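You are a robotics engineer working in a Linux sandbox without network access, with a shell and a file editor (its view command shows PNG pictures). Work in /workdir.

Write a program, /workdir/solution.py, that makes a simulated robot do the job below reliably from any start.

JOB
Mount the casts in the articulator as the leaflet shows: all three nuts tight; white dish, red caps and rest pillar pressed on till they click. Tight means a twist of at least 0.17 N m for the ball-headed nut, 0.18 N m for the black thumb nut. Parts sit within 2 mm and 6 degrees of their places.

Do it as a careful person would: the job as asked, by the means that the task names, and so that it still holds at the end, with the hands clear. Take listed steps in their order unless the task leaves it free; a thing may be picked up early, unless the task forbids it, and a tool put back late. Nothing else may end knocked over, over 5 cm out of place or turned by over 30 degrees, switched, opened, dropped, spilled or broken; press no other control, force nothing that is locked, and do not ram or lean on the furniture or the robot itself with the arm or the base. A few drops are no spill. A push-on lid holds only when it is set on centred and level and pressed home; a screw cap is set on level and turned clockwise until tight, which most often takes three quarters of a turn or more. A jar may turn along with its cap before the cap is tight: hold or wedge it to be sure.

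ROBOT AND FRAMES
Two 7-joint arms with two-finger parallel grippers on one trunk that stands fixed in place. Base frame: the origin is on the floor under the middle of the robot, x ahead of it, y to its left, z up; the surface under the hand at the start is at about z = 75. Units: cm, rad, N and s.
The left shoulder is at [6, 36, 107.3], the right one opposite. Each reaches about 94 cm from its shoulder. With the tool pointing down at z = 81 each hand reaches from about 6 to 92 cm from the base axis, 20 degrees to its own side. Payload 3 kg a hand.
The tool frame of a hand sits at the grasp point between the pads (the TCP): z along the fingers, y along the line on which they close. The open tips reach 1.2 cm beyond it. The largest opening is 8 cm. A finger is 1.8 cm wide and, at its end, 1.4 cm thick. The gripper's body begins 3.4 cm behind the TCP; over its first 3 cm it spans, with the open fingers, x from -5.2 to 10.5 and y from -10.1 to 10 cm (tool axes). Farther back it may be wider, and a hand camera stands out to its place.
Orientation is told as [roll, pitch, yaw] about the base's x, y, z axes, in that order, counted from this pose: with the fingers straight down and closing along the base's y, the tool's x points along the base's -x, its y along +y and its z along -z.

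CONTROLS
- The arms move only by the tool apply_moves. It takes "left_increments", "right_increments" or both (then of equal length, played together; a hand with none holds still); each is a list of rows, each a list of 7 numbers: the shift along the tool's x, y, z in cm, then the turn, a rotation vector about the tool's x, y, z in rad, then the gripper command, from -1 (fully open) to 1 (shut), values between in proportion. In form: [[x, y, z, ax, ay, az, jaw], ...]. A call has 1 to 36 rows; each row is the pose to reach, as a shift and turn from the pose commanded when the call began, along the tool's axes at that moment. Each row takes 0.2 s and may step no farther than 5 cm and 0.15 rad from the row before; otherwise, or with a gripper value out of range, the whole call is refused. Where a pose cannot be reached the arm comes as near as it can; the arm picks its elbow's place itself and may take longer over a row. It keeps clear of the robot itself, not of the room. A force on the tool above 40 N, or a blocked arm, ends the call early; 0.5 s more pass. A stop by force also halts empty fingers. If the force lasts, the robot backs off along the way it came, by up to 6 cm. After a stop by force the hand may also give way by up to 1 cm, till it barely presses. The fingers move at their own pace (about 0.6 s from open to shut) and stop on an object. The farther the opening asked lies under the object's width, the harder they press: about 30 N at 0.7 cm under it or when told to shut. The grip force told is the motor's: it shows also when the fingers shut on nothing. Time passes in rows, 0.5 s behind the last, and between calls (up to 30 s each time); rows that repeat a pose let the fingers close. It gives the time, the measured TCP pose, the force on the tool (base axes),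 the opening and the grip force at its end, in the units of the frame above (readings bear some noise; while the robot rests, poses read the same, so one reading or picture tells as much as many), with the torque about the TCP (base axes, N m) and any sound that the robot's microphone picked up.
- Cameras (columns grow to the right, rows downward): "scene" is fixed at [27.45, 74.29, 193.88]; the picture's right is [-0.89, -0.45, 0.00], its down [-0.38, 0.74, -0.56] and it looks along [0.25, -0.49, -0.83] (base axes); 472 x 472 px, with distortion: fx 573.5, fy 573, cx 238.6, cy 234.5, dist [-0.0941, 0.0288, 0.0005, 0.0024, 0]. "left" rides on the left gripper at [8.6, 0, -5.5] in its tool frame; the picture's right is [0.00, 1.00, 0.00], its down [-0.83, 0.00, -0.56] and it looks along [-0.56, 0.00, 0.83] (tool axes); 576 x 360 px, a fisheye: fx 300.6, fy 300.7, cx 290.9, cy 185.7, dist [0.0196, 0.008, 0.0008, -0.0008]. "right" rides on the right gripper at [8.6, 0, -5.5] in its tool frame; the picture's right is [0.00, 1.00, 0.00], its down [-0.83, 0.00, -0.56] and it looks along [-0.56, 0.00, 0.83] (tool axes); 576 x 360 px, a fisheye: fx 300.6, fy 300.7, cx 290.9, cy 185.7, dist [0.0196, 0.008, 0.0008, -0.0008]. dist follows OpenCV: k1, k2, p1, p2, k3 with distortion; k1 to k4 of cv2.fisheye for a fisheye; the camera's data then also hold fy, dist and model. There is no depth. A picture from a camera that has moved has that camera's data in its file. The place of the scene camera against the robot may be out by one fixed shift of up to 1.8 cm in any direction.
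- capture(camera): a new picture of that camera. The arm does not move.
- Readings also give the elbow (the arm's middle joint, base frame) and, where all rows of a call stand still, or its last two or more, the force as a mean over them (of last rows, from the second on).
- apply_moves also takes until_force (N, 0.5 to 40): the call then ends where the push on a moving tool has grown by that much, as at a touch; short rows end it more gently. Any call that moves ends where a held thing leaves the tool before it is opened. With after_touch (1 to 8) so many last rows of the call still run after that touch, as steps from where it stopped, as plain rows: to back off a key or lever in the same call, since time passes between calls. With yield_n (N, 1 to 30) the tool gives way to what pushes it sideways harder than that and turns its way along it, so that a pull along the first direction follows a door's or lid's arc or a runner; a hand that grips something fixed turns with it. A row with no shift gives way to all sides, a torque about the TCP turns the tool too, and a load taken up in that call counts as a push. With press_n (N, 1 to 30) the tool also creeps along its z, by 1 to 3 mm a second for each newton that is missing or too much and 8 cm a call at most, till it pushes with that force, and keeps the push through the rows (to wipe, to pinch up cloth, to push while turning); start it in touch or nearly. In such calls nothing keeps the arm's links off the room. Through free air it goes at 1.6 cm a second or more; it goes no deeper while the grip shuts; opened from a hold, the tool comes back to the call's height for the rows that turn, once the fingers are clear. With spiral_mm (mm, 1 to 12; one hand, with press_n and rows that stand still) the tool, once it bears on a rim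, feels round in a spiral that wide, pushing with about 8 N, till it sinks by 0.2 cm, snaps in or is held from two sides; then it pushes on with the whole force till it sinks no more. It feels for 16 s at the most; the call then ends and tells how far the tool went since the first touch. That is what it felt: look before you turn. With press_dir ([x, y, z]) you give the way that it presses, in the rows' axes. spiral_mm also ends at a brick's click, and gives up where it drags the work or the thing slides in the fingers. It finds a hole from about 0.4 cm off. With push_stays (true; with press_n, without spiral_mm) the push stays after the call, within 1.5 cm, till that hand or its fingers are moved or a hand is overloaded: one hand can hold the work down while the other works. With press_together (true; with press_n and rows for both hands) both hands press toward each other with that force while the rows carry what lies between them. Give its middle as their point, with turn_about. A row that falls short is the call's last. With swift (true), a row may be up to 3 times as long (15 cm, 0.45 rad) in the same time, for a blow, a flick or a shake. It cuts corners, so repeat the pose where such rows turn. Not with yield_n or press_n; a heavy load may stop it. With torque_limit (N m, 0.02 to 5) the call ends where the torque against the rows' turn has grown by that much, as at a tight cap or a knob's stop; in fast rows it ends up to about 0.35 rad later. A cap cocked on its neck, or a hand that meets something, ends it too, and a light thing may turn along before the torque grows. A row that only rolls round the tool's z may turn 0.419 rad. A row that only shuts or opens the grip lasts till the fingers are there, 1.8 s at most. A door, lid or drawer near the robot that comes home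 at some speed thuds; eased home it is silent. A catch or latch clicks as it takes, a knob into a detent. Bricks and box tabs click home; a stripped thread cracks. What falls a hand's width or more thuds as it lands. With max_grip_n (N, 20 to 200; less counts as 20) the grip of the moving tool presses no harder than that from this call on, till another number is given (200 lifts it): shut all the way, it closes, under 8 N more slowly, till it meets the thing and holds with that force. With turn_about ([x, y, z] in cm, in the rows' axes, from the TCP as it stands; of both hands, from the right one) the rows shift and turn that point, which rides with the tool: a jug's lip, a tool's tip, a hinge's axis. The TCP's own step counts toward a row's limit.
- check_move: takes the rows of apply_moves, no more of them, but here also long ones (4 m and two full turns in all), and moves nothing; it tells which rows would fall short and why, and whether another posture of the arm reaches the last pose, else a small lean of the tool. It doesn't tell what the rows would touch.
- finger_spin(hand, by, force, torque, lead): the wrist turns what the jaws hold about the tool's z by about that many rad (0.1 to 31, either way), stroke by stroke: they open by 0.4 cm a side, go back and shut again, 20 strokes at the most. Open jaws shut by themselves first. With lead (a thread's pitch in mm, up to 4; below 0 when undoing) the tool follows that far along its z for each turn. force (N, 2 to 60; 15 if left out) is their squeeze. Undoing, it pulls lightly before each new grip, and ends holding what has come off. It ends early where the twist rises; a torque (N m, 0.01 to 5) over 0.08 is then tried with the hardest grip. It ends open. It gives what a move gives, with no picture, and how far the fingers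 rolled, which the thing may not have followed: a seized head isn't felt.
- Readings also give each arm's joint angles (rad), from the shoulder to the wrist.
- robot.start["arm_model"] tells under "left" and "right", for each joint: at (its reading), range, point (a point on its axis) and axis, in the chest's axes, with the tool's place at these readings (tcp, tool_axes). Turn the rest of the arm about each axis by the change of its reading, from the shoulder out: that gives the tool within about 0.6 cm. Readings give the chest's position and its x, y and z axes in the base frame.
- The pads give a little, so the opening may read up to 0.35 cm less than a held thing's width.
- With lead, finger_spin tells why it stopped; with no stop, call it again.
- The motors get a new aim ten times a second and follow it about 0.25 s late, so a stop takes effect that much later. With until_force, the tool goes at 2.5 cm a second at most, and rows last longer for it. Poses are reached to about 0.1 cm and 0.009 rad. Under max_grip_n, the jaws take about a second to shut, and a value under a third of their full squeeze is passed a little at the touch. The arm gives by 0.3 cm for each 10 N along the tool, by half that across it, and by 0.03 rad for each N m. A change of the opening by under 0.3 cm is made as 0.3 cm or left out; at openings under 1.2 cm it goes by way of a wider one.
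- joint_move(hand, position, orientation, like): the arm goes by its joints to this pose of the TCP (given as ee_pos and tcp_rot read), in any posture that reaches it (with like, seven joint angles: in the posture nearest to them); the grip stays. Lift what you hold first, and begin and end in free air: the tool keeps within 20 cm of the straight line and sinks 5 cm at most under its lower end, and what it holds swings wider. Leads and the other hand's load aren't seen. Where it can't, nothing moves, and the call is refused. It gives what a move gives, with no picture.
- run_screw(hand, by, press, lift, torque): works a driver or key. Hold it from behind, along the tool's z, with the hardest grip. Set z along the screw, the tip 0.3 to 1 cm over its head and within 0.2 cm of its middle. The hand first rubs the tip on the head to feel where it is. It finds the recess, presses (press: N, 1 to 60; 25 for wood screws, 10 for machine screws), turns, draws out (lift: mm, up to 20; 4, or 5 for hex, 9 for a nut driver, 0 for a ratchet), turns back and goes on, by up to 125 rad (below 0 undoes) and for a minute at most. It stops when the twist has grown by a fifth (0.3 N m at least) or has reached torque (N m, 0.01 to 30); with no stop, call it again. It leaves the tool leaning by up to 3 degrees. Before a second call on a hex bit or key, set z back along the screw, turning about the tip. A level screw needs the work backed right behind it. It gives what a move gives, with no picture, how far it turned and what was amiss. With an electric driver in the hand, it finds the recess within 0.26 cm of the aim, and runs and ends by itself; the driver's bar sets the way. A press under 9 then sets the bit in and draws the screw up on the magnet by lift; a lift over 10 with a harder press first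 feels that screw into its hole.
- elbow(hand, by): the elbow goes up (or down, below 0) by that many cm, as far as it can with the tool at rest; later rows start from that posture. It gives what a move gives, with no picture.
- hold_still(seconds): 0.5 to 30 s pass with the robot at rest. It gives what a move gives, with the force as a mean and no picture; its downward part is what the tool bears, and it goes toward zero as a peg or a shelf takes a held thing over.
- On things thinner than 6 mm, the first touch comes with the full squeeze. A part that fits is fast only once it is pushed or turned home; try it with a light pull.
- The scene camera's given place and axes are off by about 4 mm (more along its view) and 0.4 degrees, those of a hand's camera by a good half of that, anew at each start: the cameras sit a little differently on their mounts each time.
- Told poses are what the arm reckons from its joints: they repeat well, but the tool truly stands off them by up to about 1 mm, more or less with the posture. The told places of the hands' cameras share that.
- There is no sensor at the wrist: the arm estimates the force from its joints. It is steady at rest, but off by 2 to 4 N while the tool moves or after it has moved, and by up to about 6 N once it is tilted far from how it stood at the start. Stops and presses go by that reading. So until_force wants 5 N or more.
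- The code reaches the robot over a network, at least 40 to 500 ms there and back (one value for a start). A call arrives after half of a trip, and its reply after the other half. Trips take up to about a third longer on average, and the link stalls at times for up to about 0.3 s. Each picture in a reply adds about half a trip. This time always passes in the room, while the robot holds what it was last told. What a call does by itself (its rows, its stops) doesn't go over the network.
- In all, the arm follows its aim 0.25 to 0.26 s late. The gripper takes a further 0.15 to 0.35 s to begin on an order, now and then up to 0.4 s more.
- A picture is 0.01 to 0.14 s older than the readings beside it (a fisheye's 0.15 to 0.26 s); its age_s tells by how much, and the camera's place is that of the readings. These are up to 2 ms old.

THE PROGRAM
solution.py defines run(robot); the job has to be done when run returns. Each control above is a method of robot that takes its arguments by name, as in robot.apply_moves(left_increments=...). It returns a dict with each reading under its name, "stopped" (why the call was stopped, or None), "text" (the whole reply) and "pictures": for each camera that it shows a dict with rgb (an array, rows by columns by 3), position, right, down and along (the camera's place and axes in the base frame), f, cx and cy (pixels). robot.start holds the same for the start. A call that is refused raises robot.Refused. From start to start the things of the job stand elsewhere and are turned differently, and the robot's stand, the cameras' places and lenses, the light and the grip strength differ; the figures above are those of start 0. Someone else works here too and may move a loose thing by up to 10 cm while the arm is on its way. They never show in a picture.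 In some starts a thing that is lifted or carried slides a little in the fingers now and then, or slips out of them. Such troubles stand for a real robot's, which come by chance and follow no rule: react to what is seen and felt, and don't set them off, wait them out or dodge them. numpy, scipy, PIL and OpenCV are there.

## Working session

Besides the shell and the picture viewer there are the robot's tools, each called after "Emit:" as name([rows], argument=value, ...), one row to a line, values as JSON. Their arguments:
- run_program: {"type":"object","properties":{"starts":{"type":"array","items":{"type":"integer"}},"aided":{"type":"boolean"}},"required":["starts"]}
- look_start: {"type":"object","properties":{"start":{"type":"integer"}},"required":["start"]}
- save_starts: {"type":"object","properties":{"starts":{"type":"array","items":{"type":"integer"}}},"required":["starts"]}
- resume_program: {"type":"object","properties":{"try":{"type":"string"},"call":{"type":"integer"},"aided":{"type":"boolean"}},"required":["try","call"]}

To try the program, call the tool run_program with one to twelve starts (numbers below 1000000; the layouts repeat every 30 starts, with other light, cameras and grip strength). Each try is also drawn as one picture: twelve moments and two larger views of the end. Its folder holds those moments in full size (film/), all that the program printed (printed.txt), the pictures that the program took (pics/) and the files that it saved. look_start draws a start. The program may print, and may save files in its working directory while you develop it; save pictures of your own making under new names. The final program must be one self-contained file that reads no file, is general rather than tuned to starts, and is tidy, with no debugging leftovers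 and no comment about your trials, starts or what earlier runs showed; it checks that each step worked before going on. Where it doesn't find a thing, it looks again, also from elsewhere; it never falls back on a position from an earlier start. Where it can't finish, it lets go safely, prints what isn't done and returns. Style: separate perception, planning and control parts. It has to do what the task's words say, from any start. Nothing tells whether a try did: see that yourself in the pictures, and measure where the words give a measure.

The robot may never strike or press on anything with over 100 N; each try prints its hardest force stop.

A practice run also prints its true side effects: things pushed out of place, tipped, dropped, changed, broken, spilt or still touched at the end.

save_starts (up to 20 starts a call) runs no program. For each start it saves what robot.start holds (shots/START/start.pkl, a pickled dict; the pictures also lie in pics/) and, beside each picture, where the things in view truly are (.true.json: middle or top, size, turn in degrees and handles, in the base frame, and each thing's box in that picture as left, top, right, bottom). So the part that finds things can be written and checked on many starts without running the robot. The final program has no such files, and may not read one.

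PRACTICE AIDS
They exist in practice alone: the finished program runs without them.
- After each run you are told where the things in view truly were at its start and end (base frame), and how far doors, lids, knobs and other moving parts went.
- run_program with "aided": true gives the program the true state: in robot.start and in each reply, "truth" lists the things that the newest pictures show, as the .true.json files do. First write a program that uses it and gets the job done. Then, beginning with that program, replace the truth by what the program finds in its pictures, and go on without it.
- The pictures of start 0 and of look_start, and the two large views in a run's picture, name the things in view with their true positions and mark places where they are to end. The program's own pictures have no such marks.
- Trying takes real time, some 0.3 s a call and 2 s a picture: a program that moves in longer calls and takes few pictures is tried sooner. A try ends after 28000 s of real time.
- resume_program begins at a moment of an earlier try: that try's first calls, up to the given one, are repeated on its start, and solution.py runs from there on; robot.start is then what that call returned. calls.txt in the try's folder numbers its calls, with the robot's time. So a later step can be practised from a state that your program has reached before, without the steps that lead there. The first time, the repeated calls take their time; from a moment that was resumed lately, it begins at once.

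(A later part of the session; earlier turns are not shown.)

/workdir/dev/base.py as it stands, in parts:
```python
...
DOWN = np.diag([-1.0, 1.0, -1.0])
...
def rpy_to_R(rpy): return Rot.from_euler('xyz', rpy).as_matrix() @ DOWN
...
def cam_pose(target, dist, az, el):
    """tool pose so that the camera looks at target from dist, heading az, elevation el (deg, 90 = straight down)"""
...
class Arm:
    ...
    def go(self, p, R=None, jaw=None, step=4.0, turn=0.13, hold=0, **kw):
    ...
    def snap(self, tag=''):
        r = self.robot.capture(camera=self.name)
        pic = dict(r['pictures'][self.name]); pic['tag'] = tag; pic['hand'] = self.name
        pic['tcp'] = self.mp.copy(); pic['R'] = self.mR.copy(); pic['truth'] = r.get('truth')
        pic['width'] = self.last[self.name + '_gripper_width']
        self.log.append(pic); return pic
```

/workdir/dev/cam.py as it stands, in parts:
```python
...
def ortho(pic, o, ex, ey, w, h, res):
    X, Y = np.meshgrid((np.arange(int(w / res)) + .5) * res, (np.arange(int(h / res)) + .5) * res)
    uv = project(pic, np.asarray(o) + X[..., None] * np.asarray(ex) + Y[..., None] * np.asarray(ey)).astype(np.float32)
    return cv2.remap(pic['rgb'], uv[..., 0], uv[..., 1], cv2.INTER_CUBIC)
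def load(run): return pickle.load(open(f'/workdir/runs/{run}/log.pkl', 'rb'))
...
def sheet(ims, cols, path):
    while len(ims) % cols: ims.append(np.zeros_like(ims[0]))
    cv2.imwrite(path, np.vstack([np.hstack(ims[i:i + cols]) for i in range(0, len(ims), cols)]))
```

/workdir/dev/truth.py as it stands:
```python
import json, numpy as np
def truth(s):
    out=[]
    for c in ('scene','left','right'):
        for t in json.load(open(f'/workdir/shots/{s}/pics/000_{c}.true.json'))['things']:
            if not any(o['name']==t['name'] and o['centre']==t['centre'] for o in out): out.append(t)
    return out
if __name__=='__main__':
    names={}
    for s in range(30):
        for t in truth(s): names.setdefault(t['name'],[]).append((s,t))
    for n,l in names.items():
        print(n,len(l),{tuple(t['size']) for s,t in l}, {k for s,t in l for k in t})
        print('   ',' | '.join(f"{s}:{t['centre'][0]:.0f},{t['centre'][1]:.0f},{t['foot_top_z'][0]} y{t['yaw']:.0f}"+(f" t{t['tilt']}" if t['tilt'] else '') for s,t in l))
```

View /workdir/view/a.png

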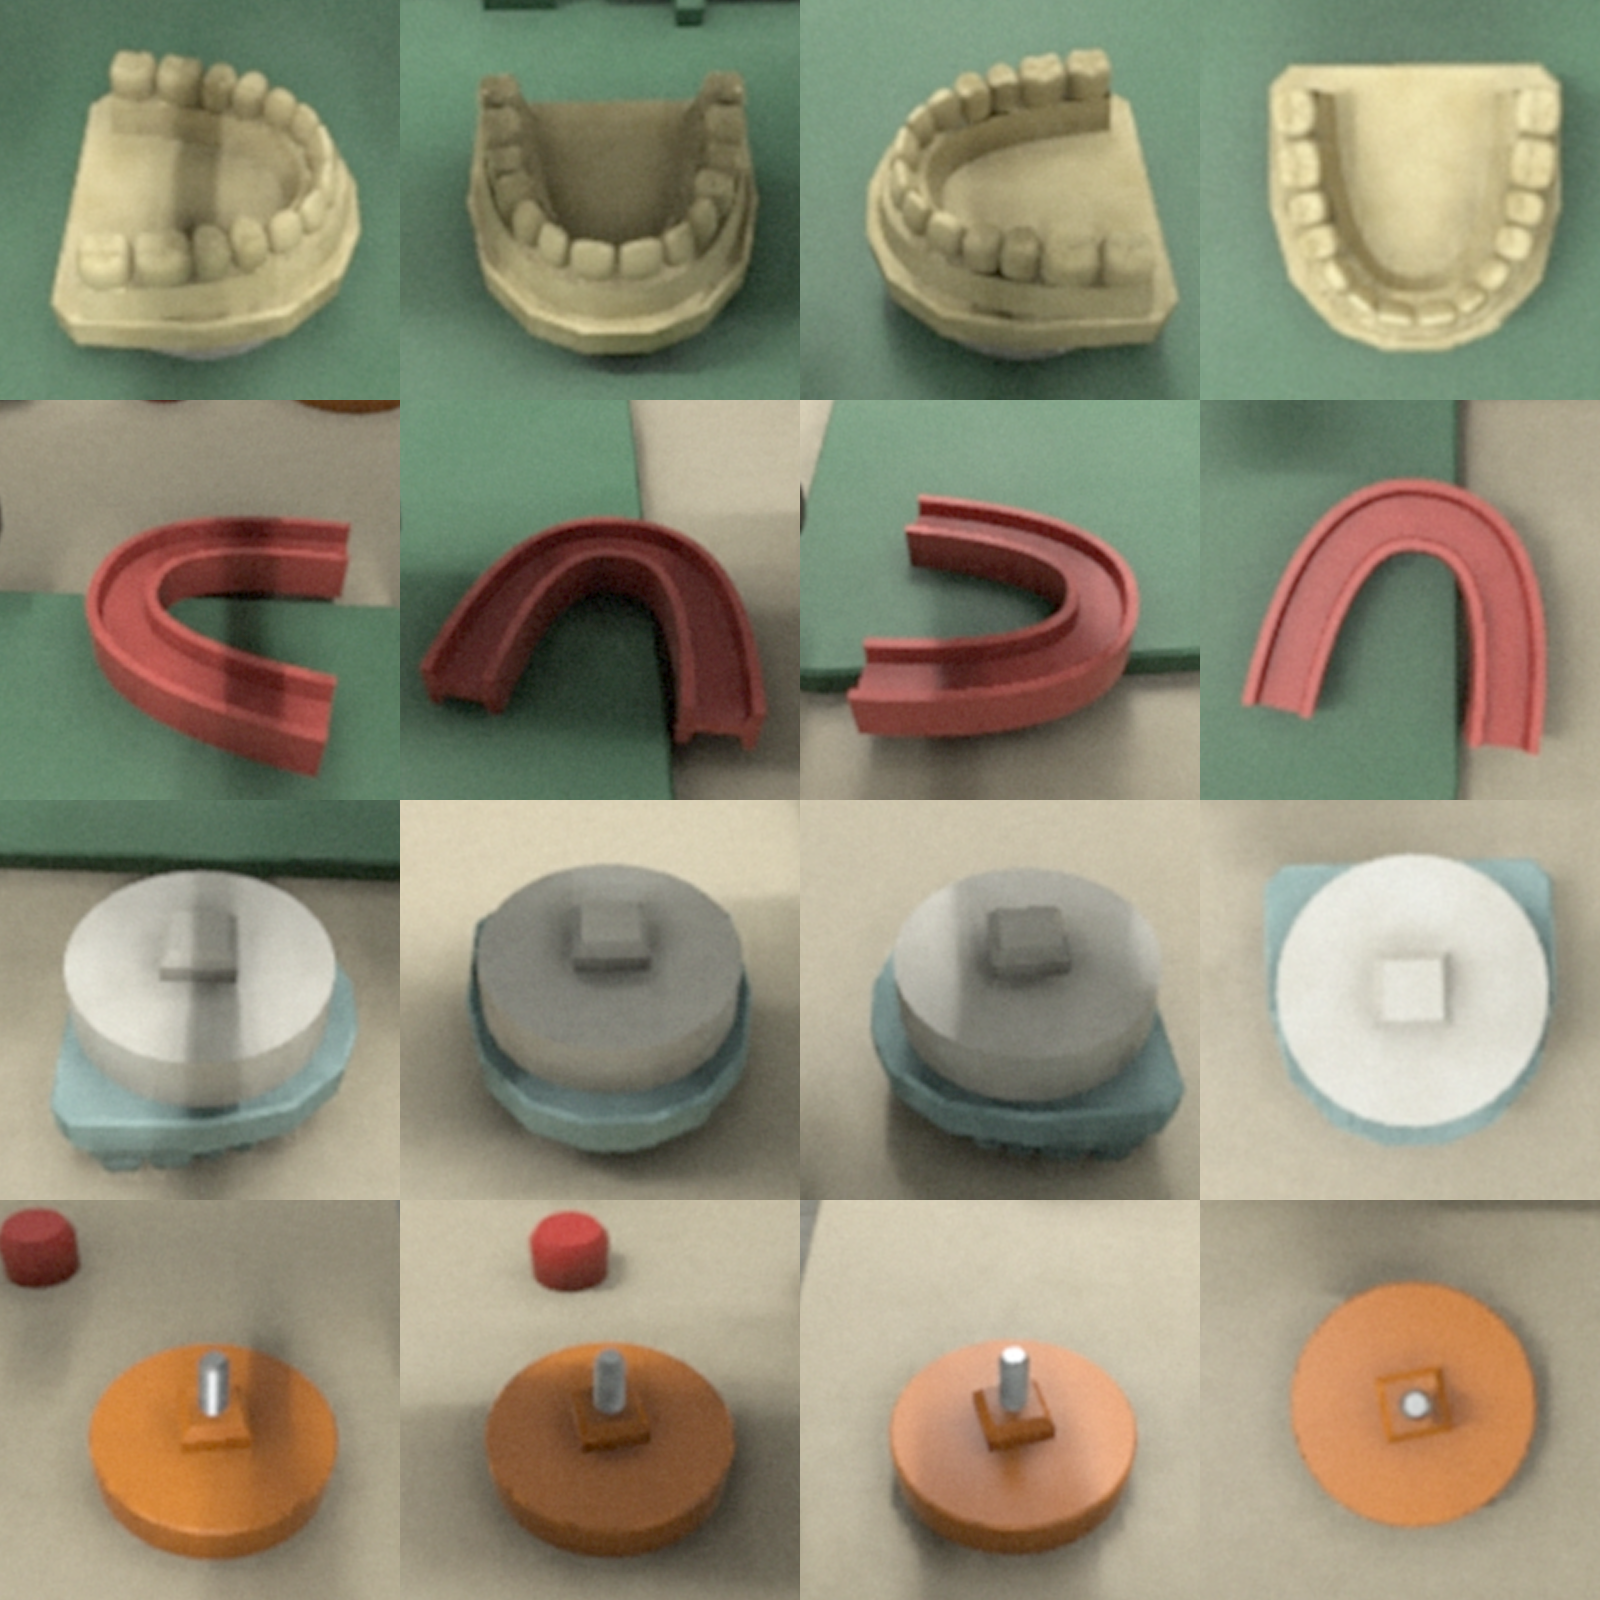

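View /workdir/view/b.png

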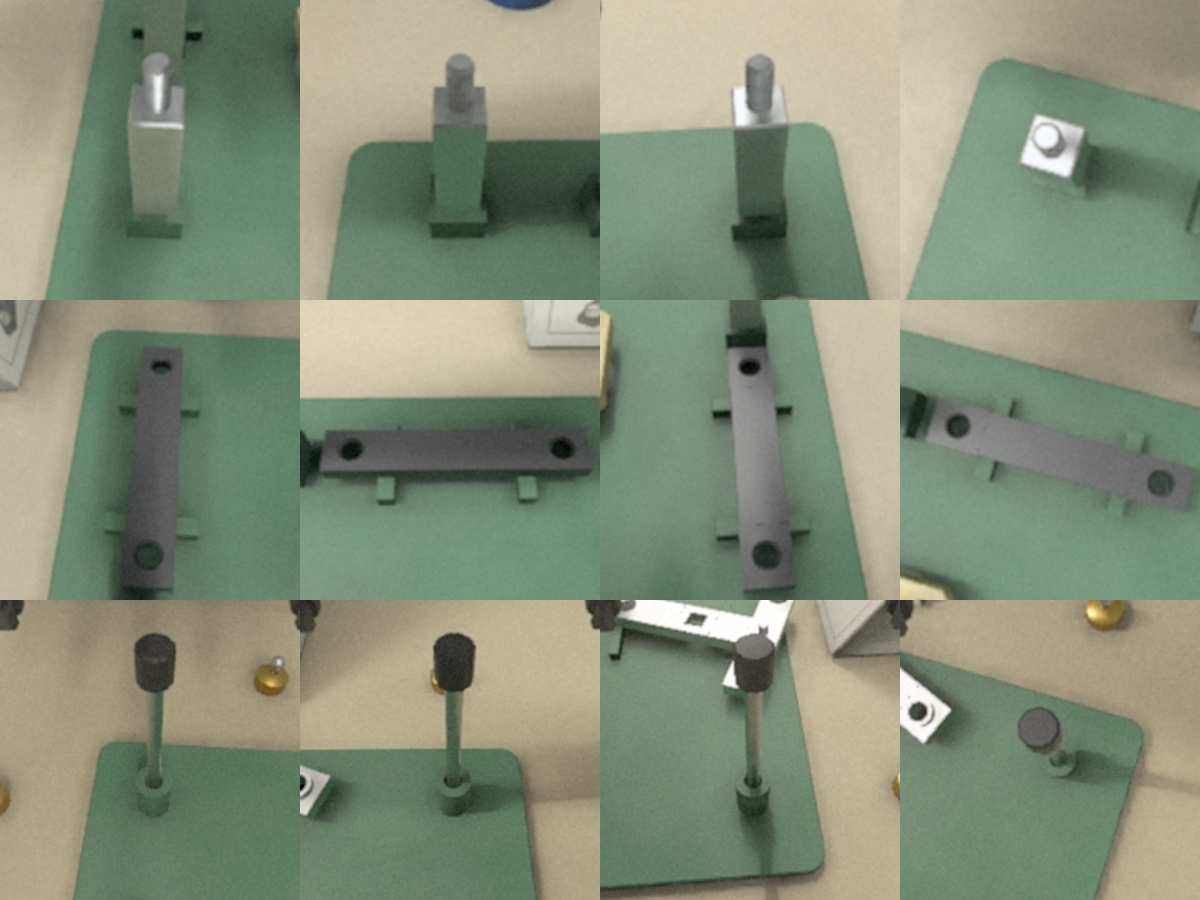

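View /workdir/view/c.png

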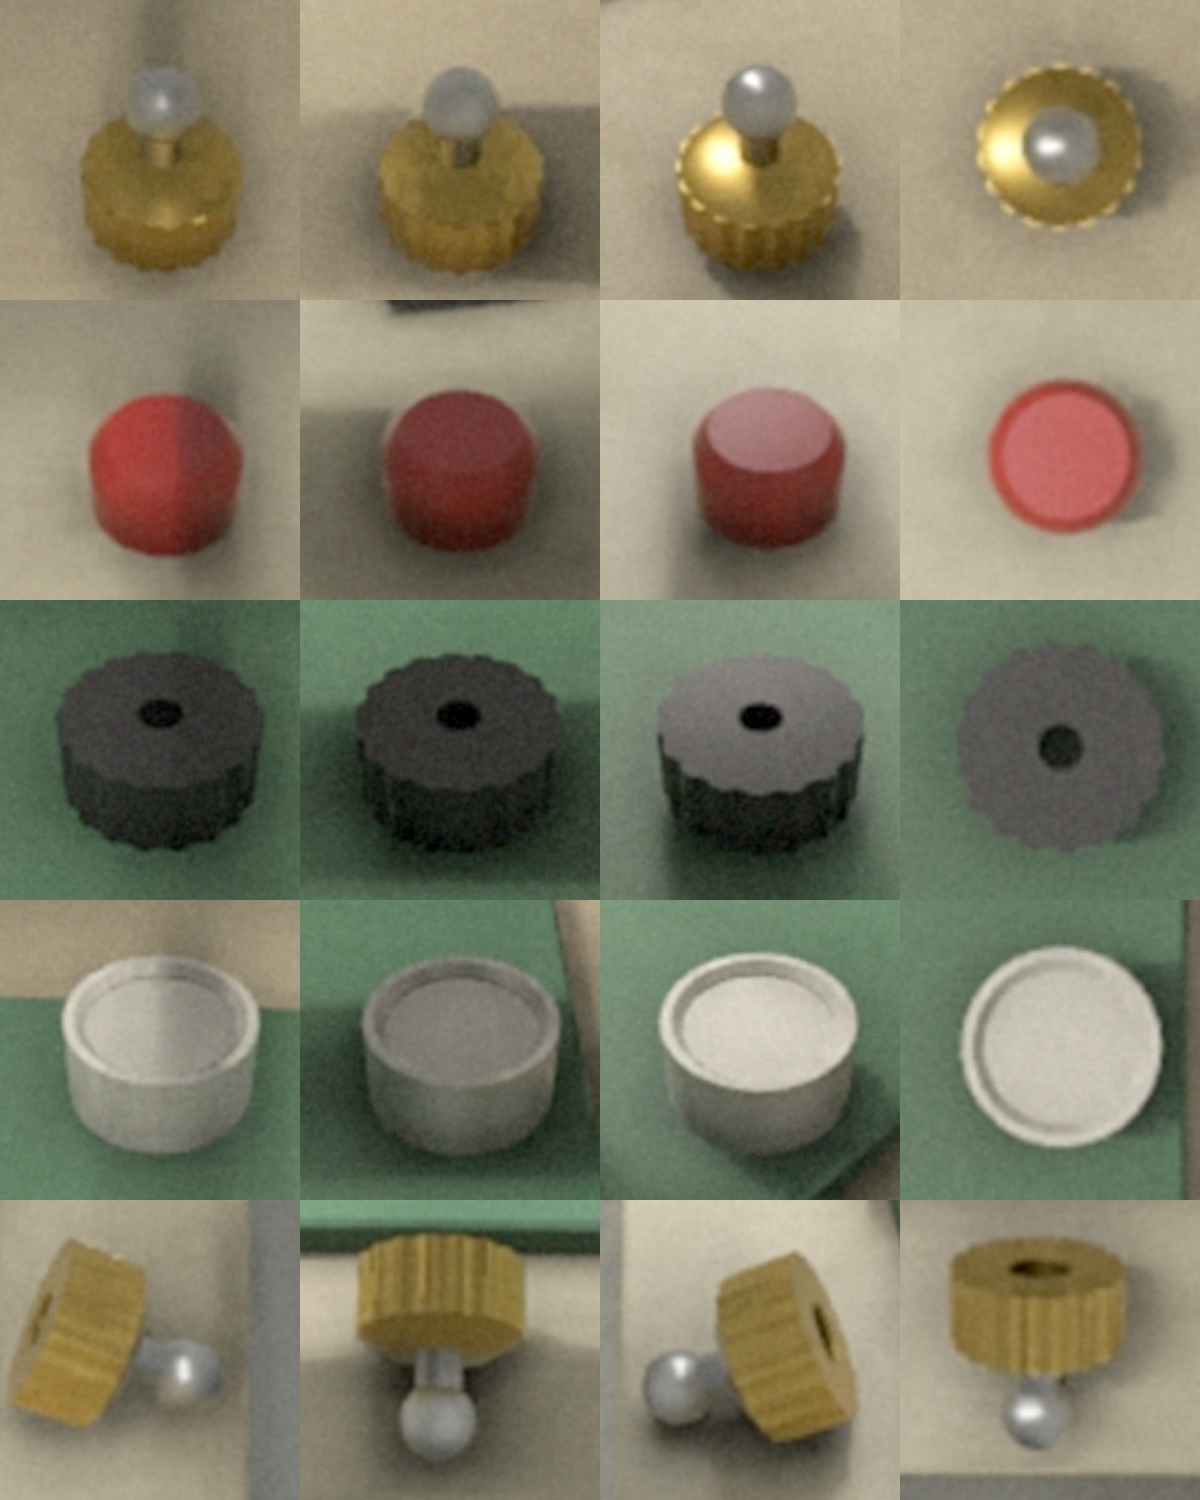

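```bash
cd /workdir; cat > dev/recorder.py <<'E'
class Recorder:
    """Development only: keeps every call and reply."""
    def __init__(self, robot):
        self._robot, self.start, self.Refused, self.calls = robot, robot.start, robot.Refused, []
    def __getattr__(self, name):
        def call(**kw):
            r = getattr(self._robot, name)(**kw)
            self.calls.append((name, kw, r))
            return r
        return call
    def save(self):
        import pickle
        pickle.dump((self.start, self.calls), open('calls.pkl', 'wb'))
E
cat dev/base.py dev/recorder.py > solution.py; cat >> solution.py <<'E'

def run(robot):
    robot = Recorder(robot); log = []
    try: explore(robot, log)
    finally: robot.save(); pickle.dump(log, open('log.pkl', 'wb'))

def explore(robot, log):
    L, Rr = Arm(robot, 'left', log), Arm(robot, 'right', log)
    L.go([45, 20, 100], DOWN)
    def view(tag, d=34, z=6):
        p, R = cam_pose(L.mp + [0, 0, z], d, 90, 0)
        Rr.go(p, R, hold=2); pic = Rr.snap(tag); pic['other'] = (L.mp.copy(), L.mR.copy(), Rr.last['left_gripper_width'])
    Rr.go([45, -20, 105], rpy_to_R([0, 0, 1.57]))
    view('side'); view('side2', 24, 2)
    L.go(L.p, jaw=0.25, hold=3); view('side3', 24, 2); view('x', 34)
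    L.go(L.p, rpy_to_R([0, 0, -1.57]), jaw=-1); view('back'); view('back2', 22, 2)
    L.go(L.p, jaw=0.25, hold=3); view('back3', 22, 2); view('x', 34)
    L.go(L.p, DOWN, jaw=-1)
    Rr.go([45, -25, 105], rpy_to_R([0, 0, 1.57])); Rr.go([45, -25, 100], DOWN)
    for A, s in ((L, 1), (Rr, -1)):
        A.go([60, s * 25, 95], DOWN)
        for yaw in (0, -0.8, -1.6, -2.4, -1.6, 0, 0.8, 1.6, 2.4, 1.6, 0):
            r = A.go(A.p, rpy_to_R([0, 0, yaw])); print(A.name, yaw, r[A.name + '_joint angles'], r[A.name + '_elbow'], np.round(A.mp - A.p, 2), r['t'])
        A.go([45, s * 30, 100], DOWN)
    R = rpy_to_R([0, 0, np.radians(9)])
    c = np.array([52.3, -11.8, 0]) + 1.5 * np.array([np.cos(.157), np.sin(.157), 0])
    Rr.go(c + [0, 0, 90], R); Rr.go(c + [0, 0, 76.5], step=1.5); r = Rr.go(Rr.p, jaw=1, hold=4); print(r['text'][400:1000])
    Rr.go(c + [0, 0, 78], step=0.3); r = robot.hold_still(seconds=1); print(r['right_force'], r['right_moment'], r['right_gripper_width']); Rr.snap('lifted')
    Rr.go(c + [-7, 3, 78], rpy_to_R([0, 0, -0.5]), step=1); r = Rr.go(c + [-7, 3, 76.4], step=0.3); print(r['right_force'])
    Rr.go(Rr.p, jaw=-1, hold=4); Rr.go(Rr.p + [0, 0, 15]); Rr.snap('moved')
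E

```

```text
(no output)
```

Emit:
run_program(starts=[1], aided=true)

```text
start 1: the program ran to its end; ended at 107 s after 61 calls; force stops 0; side effects: none; picture: runs/007_start1/film.png
truly, at the start (base frame, cm): lower articulator frame middle [52.3, -11.8, 76.5], turned -81.0 degrees; square post middle [55.3, 21.2, 80.2], turned -89.0 degrees; square post middle [55.4, 14.7, 80.2], turned -89.0 degrees; cross brace middle [55.4, 6.7, 77.0], turned -89.0 degrees; blue mounting plate middle [74.9, 20.8, 75.8], turned 100.0 degrees; yellow mounted cast middle [45.6, 12.1, 77.6], turned -89.0 degrees; red wax bite middle [32.6, 16.0, 76.3], turned -106.0 degrees; blue mounted cast middle [29.0, -7.9, 77.1], turned 29.0 degrees; orange mounting plate middle [54.1, 31.6, 76.4], turned 93.0 degrees; upper articulator frame middle [53.3, -32.3, 77.4], turned -105.0 degrees; incisal pin middle [57.5, -50.5, 82.1], turned -90.0 degrees; ball-headed nut middle [37.1, -48.3, 77.2], turned -1.0 degrees; ball-headed nut middle [39.1, -10.9, 76.4], turned 62.0 degrees; black thumb nut middle [44.1, -63.8, 75.6], turned -80.0 degrees; white incisal dish middle [32.6, -19.9, 75.7], turned -92.0 degrees; red joint cap middle [32.9, -52.0, 76.5], turned 128.0 degrees
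truly, at the end (base frame, cm): lower articulator frame middle [45.5, -7.9, 76.5], turned -119.0 degrees; square post middle [55.3, 21.2, 80.2], turned -89.0 degrees; square post middle [55.4, 14.7, 80.2], turned -89.0 degrees; cross brace middle [55.4, 6.7, 77.0], turned -89.0 degrees; blue mounting plate middle [74.9, 20.8, 75.8], turned 100.0 degrees; yellow mounted cast middle [45.6, 12.1, 77.6], turned -89.0 degrees; red wax bite middle [32.6, 16.0, 76.3], turned -106.0 degrees; blue mounted cast middle [29.0, -7.9, 77.1], turned 29.0 degrees; orange mounting plate middle [54.1, 31.6, 76.4], turned 93.0 degrees; upper articulator frame middle [53.3, -32.3, 77.4], turned -105.0 degrees; incisal pin middle [57.5, -50.5, 82.1], turned -90.0 degrees; ball-headed nut middle [37.1, -48.3, 77.2], turned -1.0 degrees; ball-headed nut middle [39.1, -10.9, 76.4], turned 62.0 degrees; black thumb nut middle [44.1, -63.8, 75.6], turned -80.0 degrees; white incisal dish middle [32.6, -19.9, 75.7], turned -92.0 degrees; red joint cap middle [32.9, -52.0, 76.5], turned 128.0 degrees
2, 2.19, -0.068, 0.784, -2.149] [19.38, 34.61, 137.11] [ 0.02 -0.07  0.01] 44.2
left -1.6 [0.01, 0.171, 0.194, 2.189, -0.049, 0.787, -1.36] [19.39, 34.29, 137.1] [ 0.02 -0.04 -0.01] 46.2
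left 0 [0.138, 0.168, 0.065, 2.194, -0.012, 0.78, 0.209] [19.18, 33.6, 137.11] [-0.01 -0.06 -0.03] 49.5
left 0.8 [0.201, 0.166, 0.0, 2.196, -0.002, 0.778, 1.005] [19.1, 33.31, 137.12] [-0.01 -0.03 -0.03] 51.5
left 1.6 [0.265, 0.166, -0.065, 2.194, 0.01, 0.78, 1.798] [18.99, 33.01, 137.12] [ 0.   -0.04  0.  ] 53.5
left 2.4 [1.473, 0.658, -1.361, 2.142, 0.787, 1.0, 2.072] [16.0, 16.21, 131.2] [ 0.05 -0.09 -0.01] 55.9
left 1.6 [1.428, 0.552, -1.293, 2.152, 0.672, 0.942, 1.337] [16.51, 18.79, 133.0] [ 0.01 -0.04 -0.02] 57.9
left 0 [1.194, 0.314, -1.014, 2.18, 0.365, 0.826, -0.056] [17.59, 25.7, 136.0] [ 0.01 -0.09 -0.04] 61.1
right 0 [-0.091, 0.173, 0.295, 2.194, -0.066, 0.782, 0.243] [19.4, -34.8, 137.09] [-0.03 -0.04 -0.03] 65.0
right -0.8 [-0.016, 0.169, 0.218, 2.196, -0.047, 0.777, 1.037] [19.31, -34.41, 137.12] [-0.02 -0.06 -0.02] 67.0
right -1.6 [0.056, 0.168, 0.145, 2.194, -0.028, 0.784, 1.822] [19.21, -34.1, 137.1] [-0.03 -0.07  0.  ] 69.1
right -2.4 [1.471, 0.654, -1.36, 2.143, 0.785, 1.004, 2.077] [16.1, -16.29, 131.3] [-0.01 -0.03 -0.01] 71.4
right -1.6 [1.419, 0.538, -1.283, 2.154, 0.66, 0.935, 1.344] [16.59, -19.22, 133.2] [ 0.   -0.08 -0.03] 73.4
right 0 [1.173, 0.304, -0.997, 2.18, 0.353, 0.829, -0.049] [17.7, -26.0, 136.11] [-0.07 -0.05 -0.02] 76.7
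right 0.8 [1.045, 0.255, -0.862, 2.185, 0.274, 0.808, -0.792] [18.0, -27.8, 136.49] [-0.02 -0.01  0.01] 78.7
right 1.6 [0.941, 0.229, -0.752, 2.187, 0.216, 0.803, -1.555] [18.21, -28.79, 136.7] [-0.03 -0.07  0.  ] 80.7
right 2.4 [0.862, 0.211, -0.672, 2.19, 0.187, 0.794, -2.337] [18.31, -29.51, 136.8] [-0.04  0.03  0.04] 82.8
right 1.6 [0.922, 0.222, -0.735, 2.19, 0.215, 0.796, -1.546] [18.18, -29.01, 136.8] [-0.04  0.01  0.02] 84.8
right 0 [1.196, 0.312, -1.018, 2.183, 0.365, 0.824, -0.054] [17.6, -25.71, 136.01] [-0.04  0.01 -0.04] 88.1
right_force: [-0.6, 1.3, 1.0]
right_mean force: [-0.46, 0.69, 1.6]
right_moment: [-0.17, 0.22, -0.21]
right_gripper_width: 6.59
right_finger_force: 34.0
right_joint angles: [1.131, 0.667, -0.586, 2.183, 0.785, 0.51, -0.218]
right_elbow: [20.8, -15.41, 127.9]
right joints allow a turn about the tool's z of: [2.443, -4.712]
chest position: [-0.01, 0.0, 107.32]
chest axes: [[1.0, 0.0, 0.0], [0.0, 1.0, 0.0], [0.0, 0.0, 1.0]]
[-1.7, 0.4, -6.9] [-0.04, -0.12, -0.1] 6.59
[1.4, -1.5, -1.3]
```

```bash
cd /workdir/dev; cat >> cam.py <<'E'
def grid(im, x0, y0, res, step=1, flipy=False, col=(0, 255, 255)):
    im = im.copy(); ov = im.copy(); h, w = im.shape[:2]
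    for k in np.arange(np.ceil(x0 / step) * step, x0 + w * res, step):
        u = int(round((k - x0) / res - .5)); cv2.line(ov, (u, 0), (u, h), col, 1); cv2.putText(im, f'{k:g}', (u + 1, 10), 0, .35, (0, 0, 255), 1); cv2.putText(ov, f'{k:g}', (u + 1, 10), 0, .35, (0, 0, 255), 1)
    for k in np.arange(np.ceil(y0 / step) * step, y0 + h * res, step):
        v = int(round((k - y0) / res - .5)); cv2.line(ov, (0, v), (w, v), col, 1)
        for i in (im, ov): cv2.putText(i, f'{-k if flipy else k:g}', (0, v - 1), 0, .35, (0, 0, 255), 1)
    return cv2.addWeighted(im, .78, ov, .22, 0)
E
python3 - <<'E'
from cam import *
l=load('007_start1')
g=lambda im: np.clip(255*(im/255.)**0.7,0,255).astype(np.uint8)
ims=[]
for i,ax,o,w,top,res in ((3,0,-12,26,-24,.04),(7,1,-13,26,-24,.04),(2,0,-4,15,-12,15/650),(6,1,-7.5,15,-12,15/650)):
    p=l[i]; c,R,wd=p['other']; print(p['tag'],wd,(p['position']-c)@R)
    im=ortho(p,c+o*R[:,ax]+top*R[:,2],R[:,ax],R[:,2],w+1e-6,w+1e-6,res)[:650,:650,::-1]
    ims.append(grid(g(im),o,top,res,2 if w>20 else 1))
sheet(ims,2,'../view/a.png')
E
```

```text
x 3.0 [  0.13789981 -33.9497921   -5.96      ]
x 3.02 [-33.93001355  -0.07508923  -5.99986182]
side3 3.0 [  0.09791987 -23.95985208  -1.99      ]
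back3 3.02 [-21.94001788  -0.08939123  -1.92982508]
```

View /workdir/view/a.png

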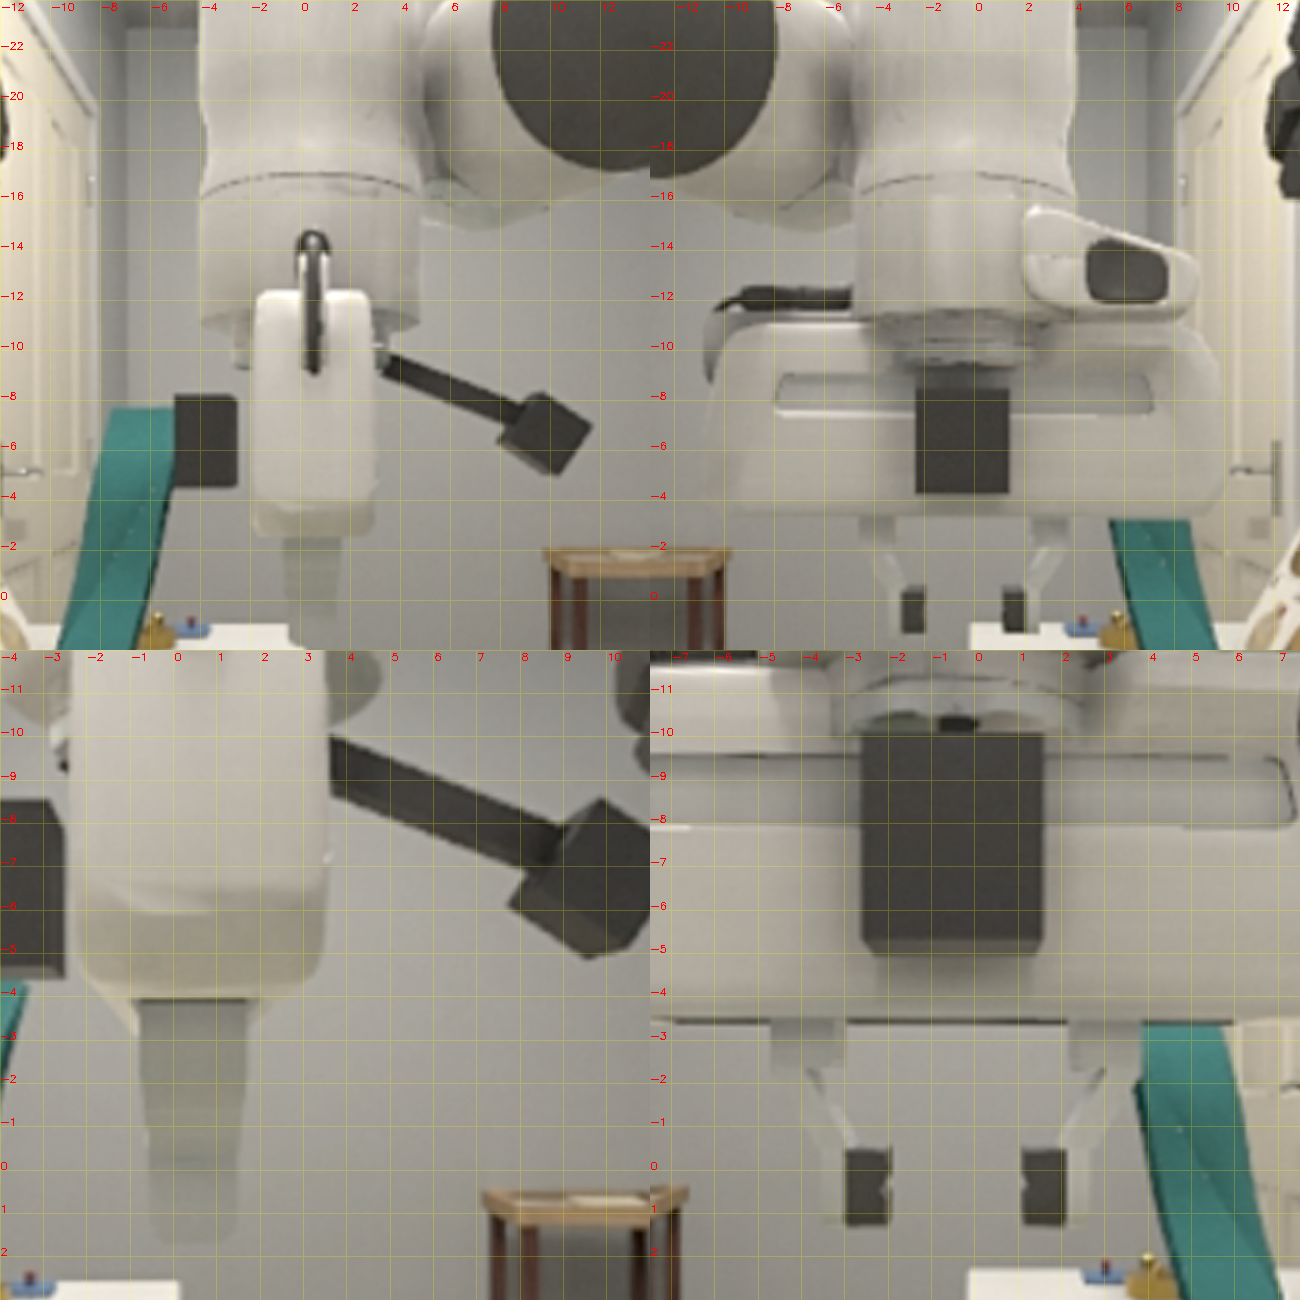

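```bash
cd /workdir
cd dev; python3 - <<'E'
from cam import *
l=load('006_start3')
g=lambda im: np.clip(255*(im/255.)**0.65,0,255).astype(np.uint8)
ims=[]
for i,c,yaw,z in ((11,(64.6,8.6),-80,76.3),(47,(68.9,-15.1),-111,77.8)):
    a=np.radians(yaw); ex=np.array([np.cos(a),np.sin(a),0]); ey=np.array([-np.sin(a),np.cos(a),0])
    im=ortho(l[i],np.array([*c,z])-8.5*ex+8.5*ey,ex,-ey,17.001,17.001,.02)[:850,:850,::-1]
    print(l[i]['position'])
    ims.append(grid(g(im),-8.5,-8.5,.02,1,True))
sheet(ims,2,'../view/a.png')
E
```

```text
[64.61  8.66 94.93]
[ 67.81 -16.75  95.18]
```

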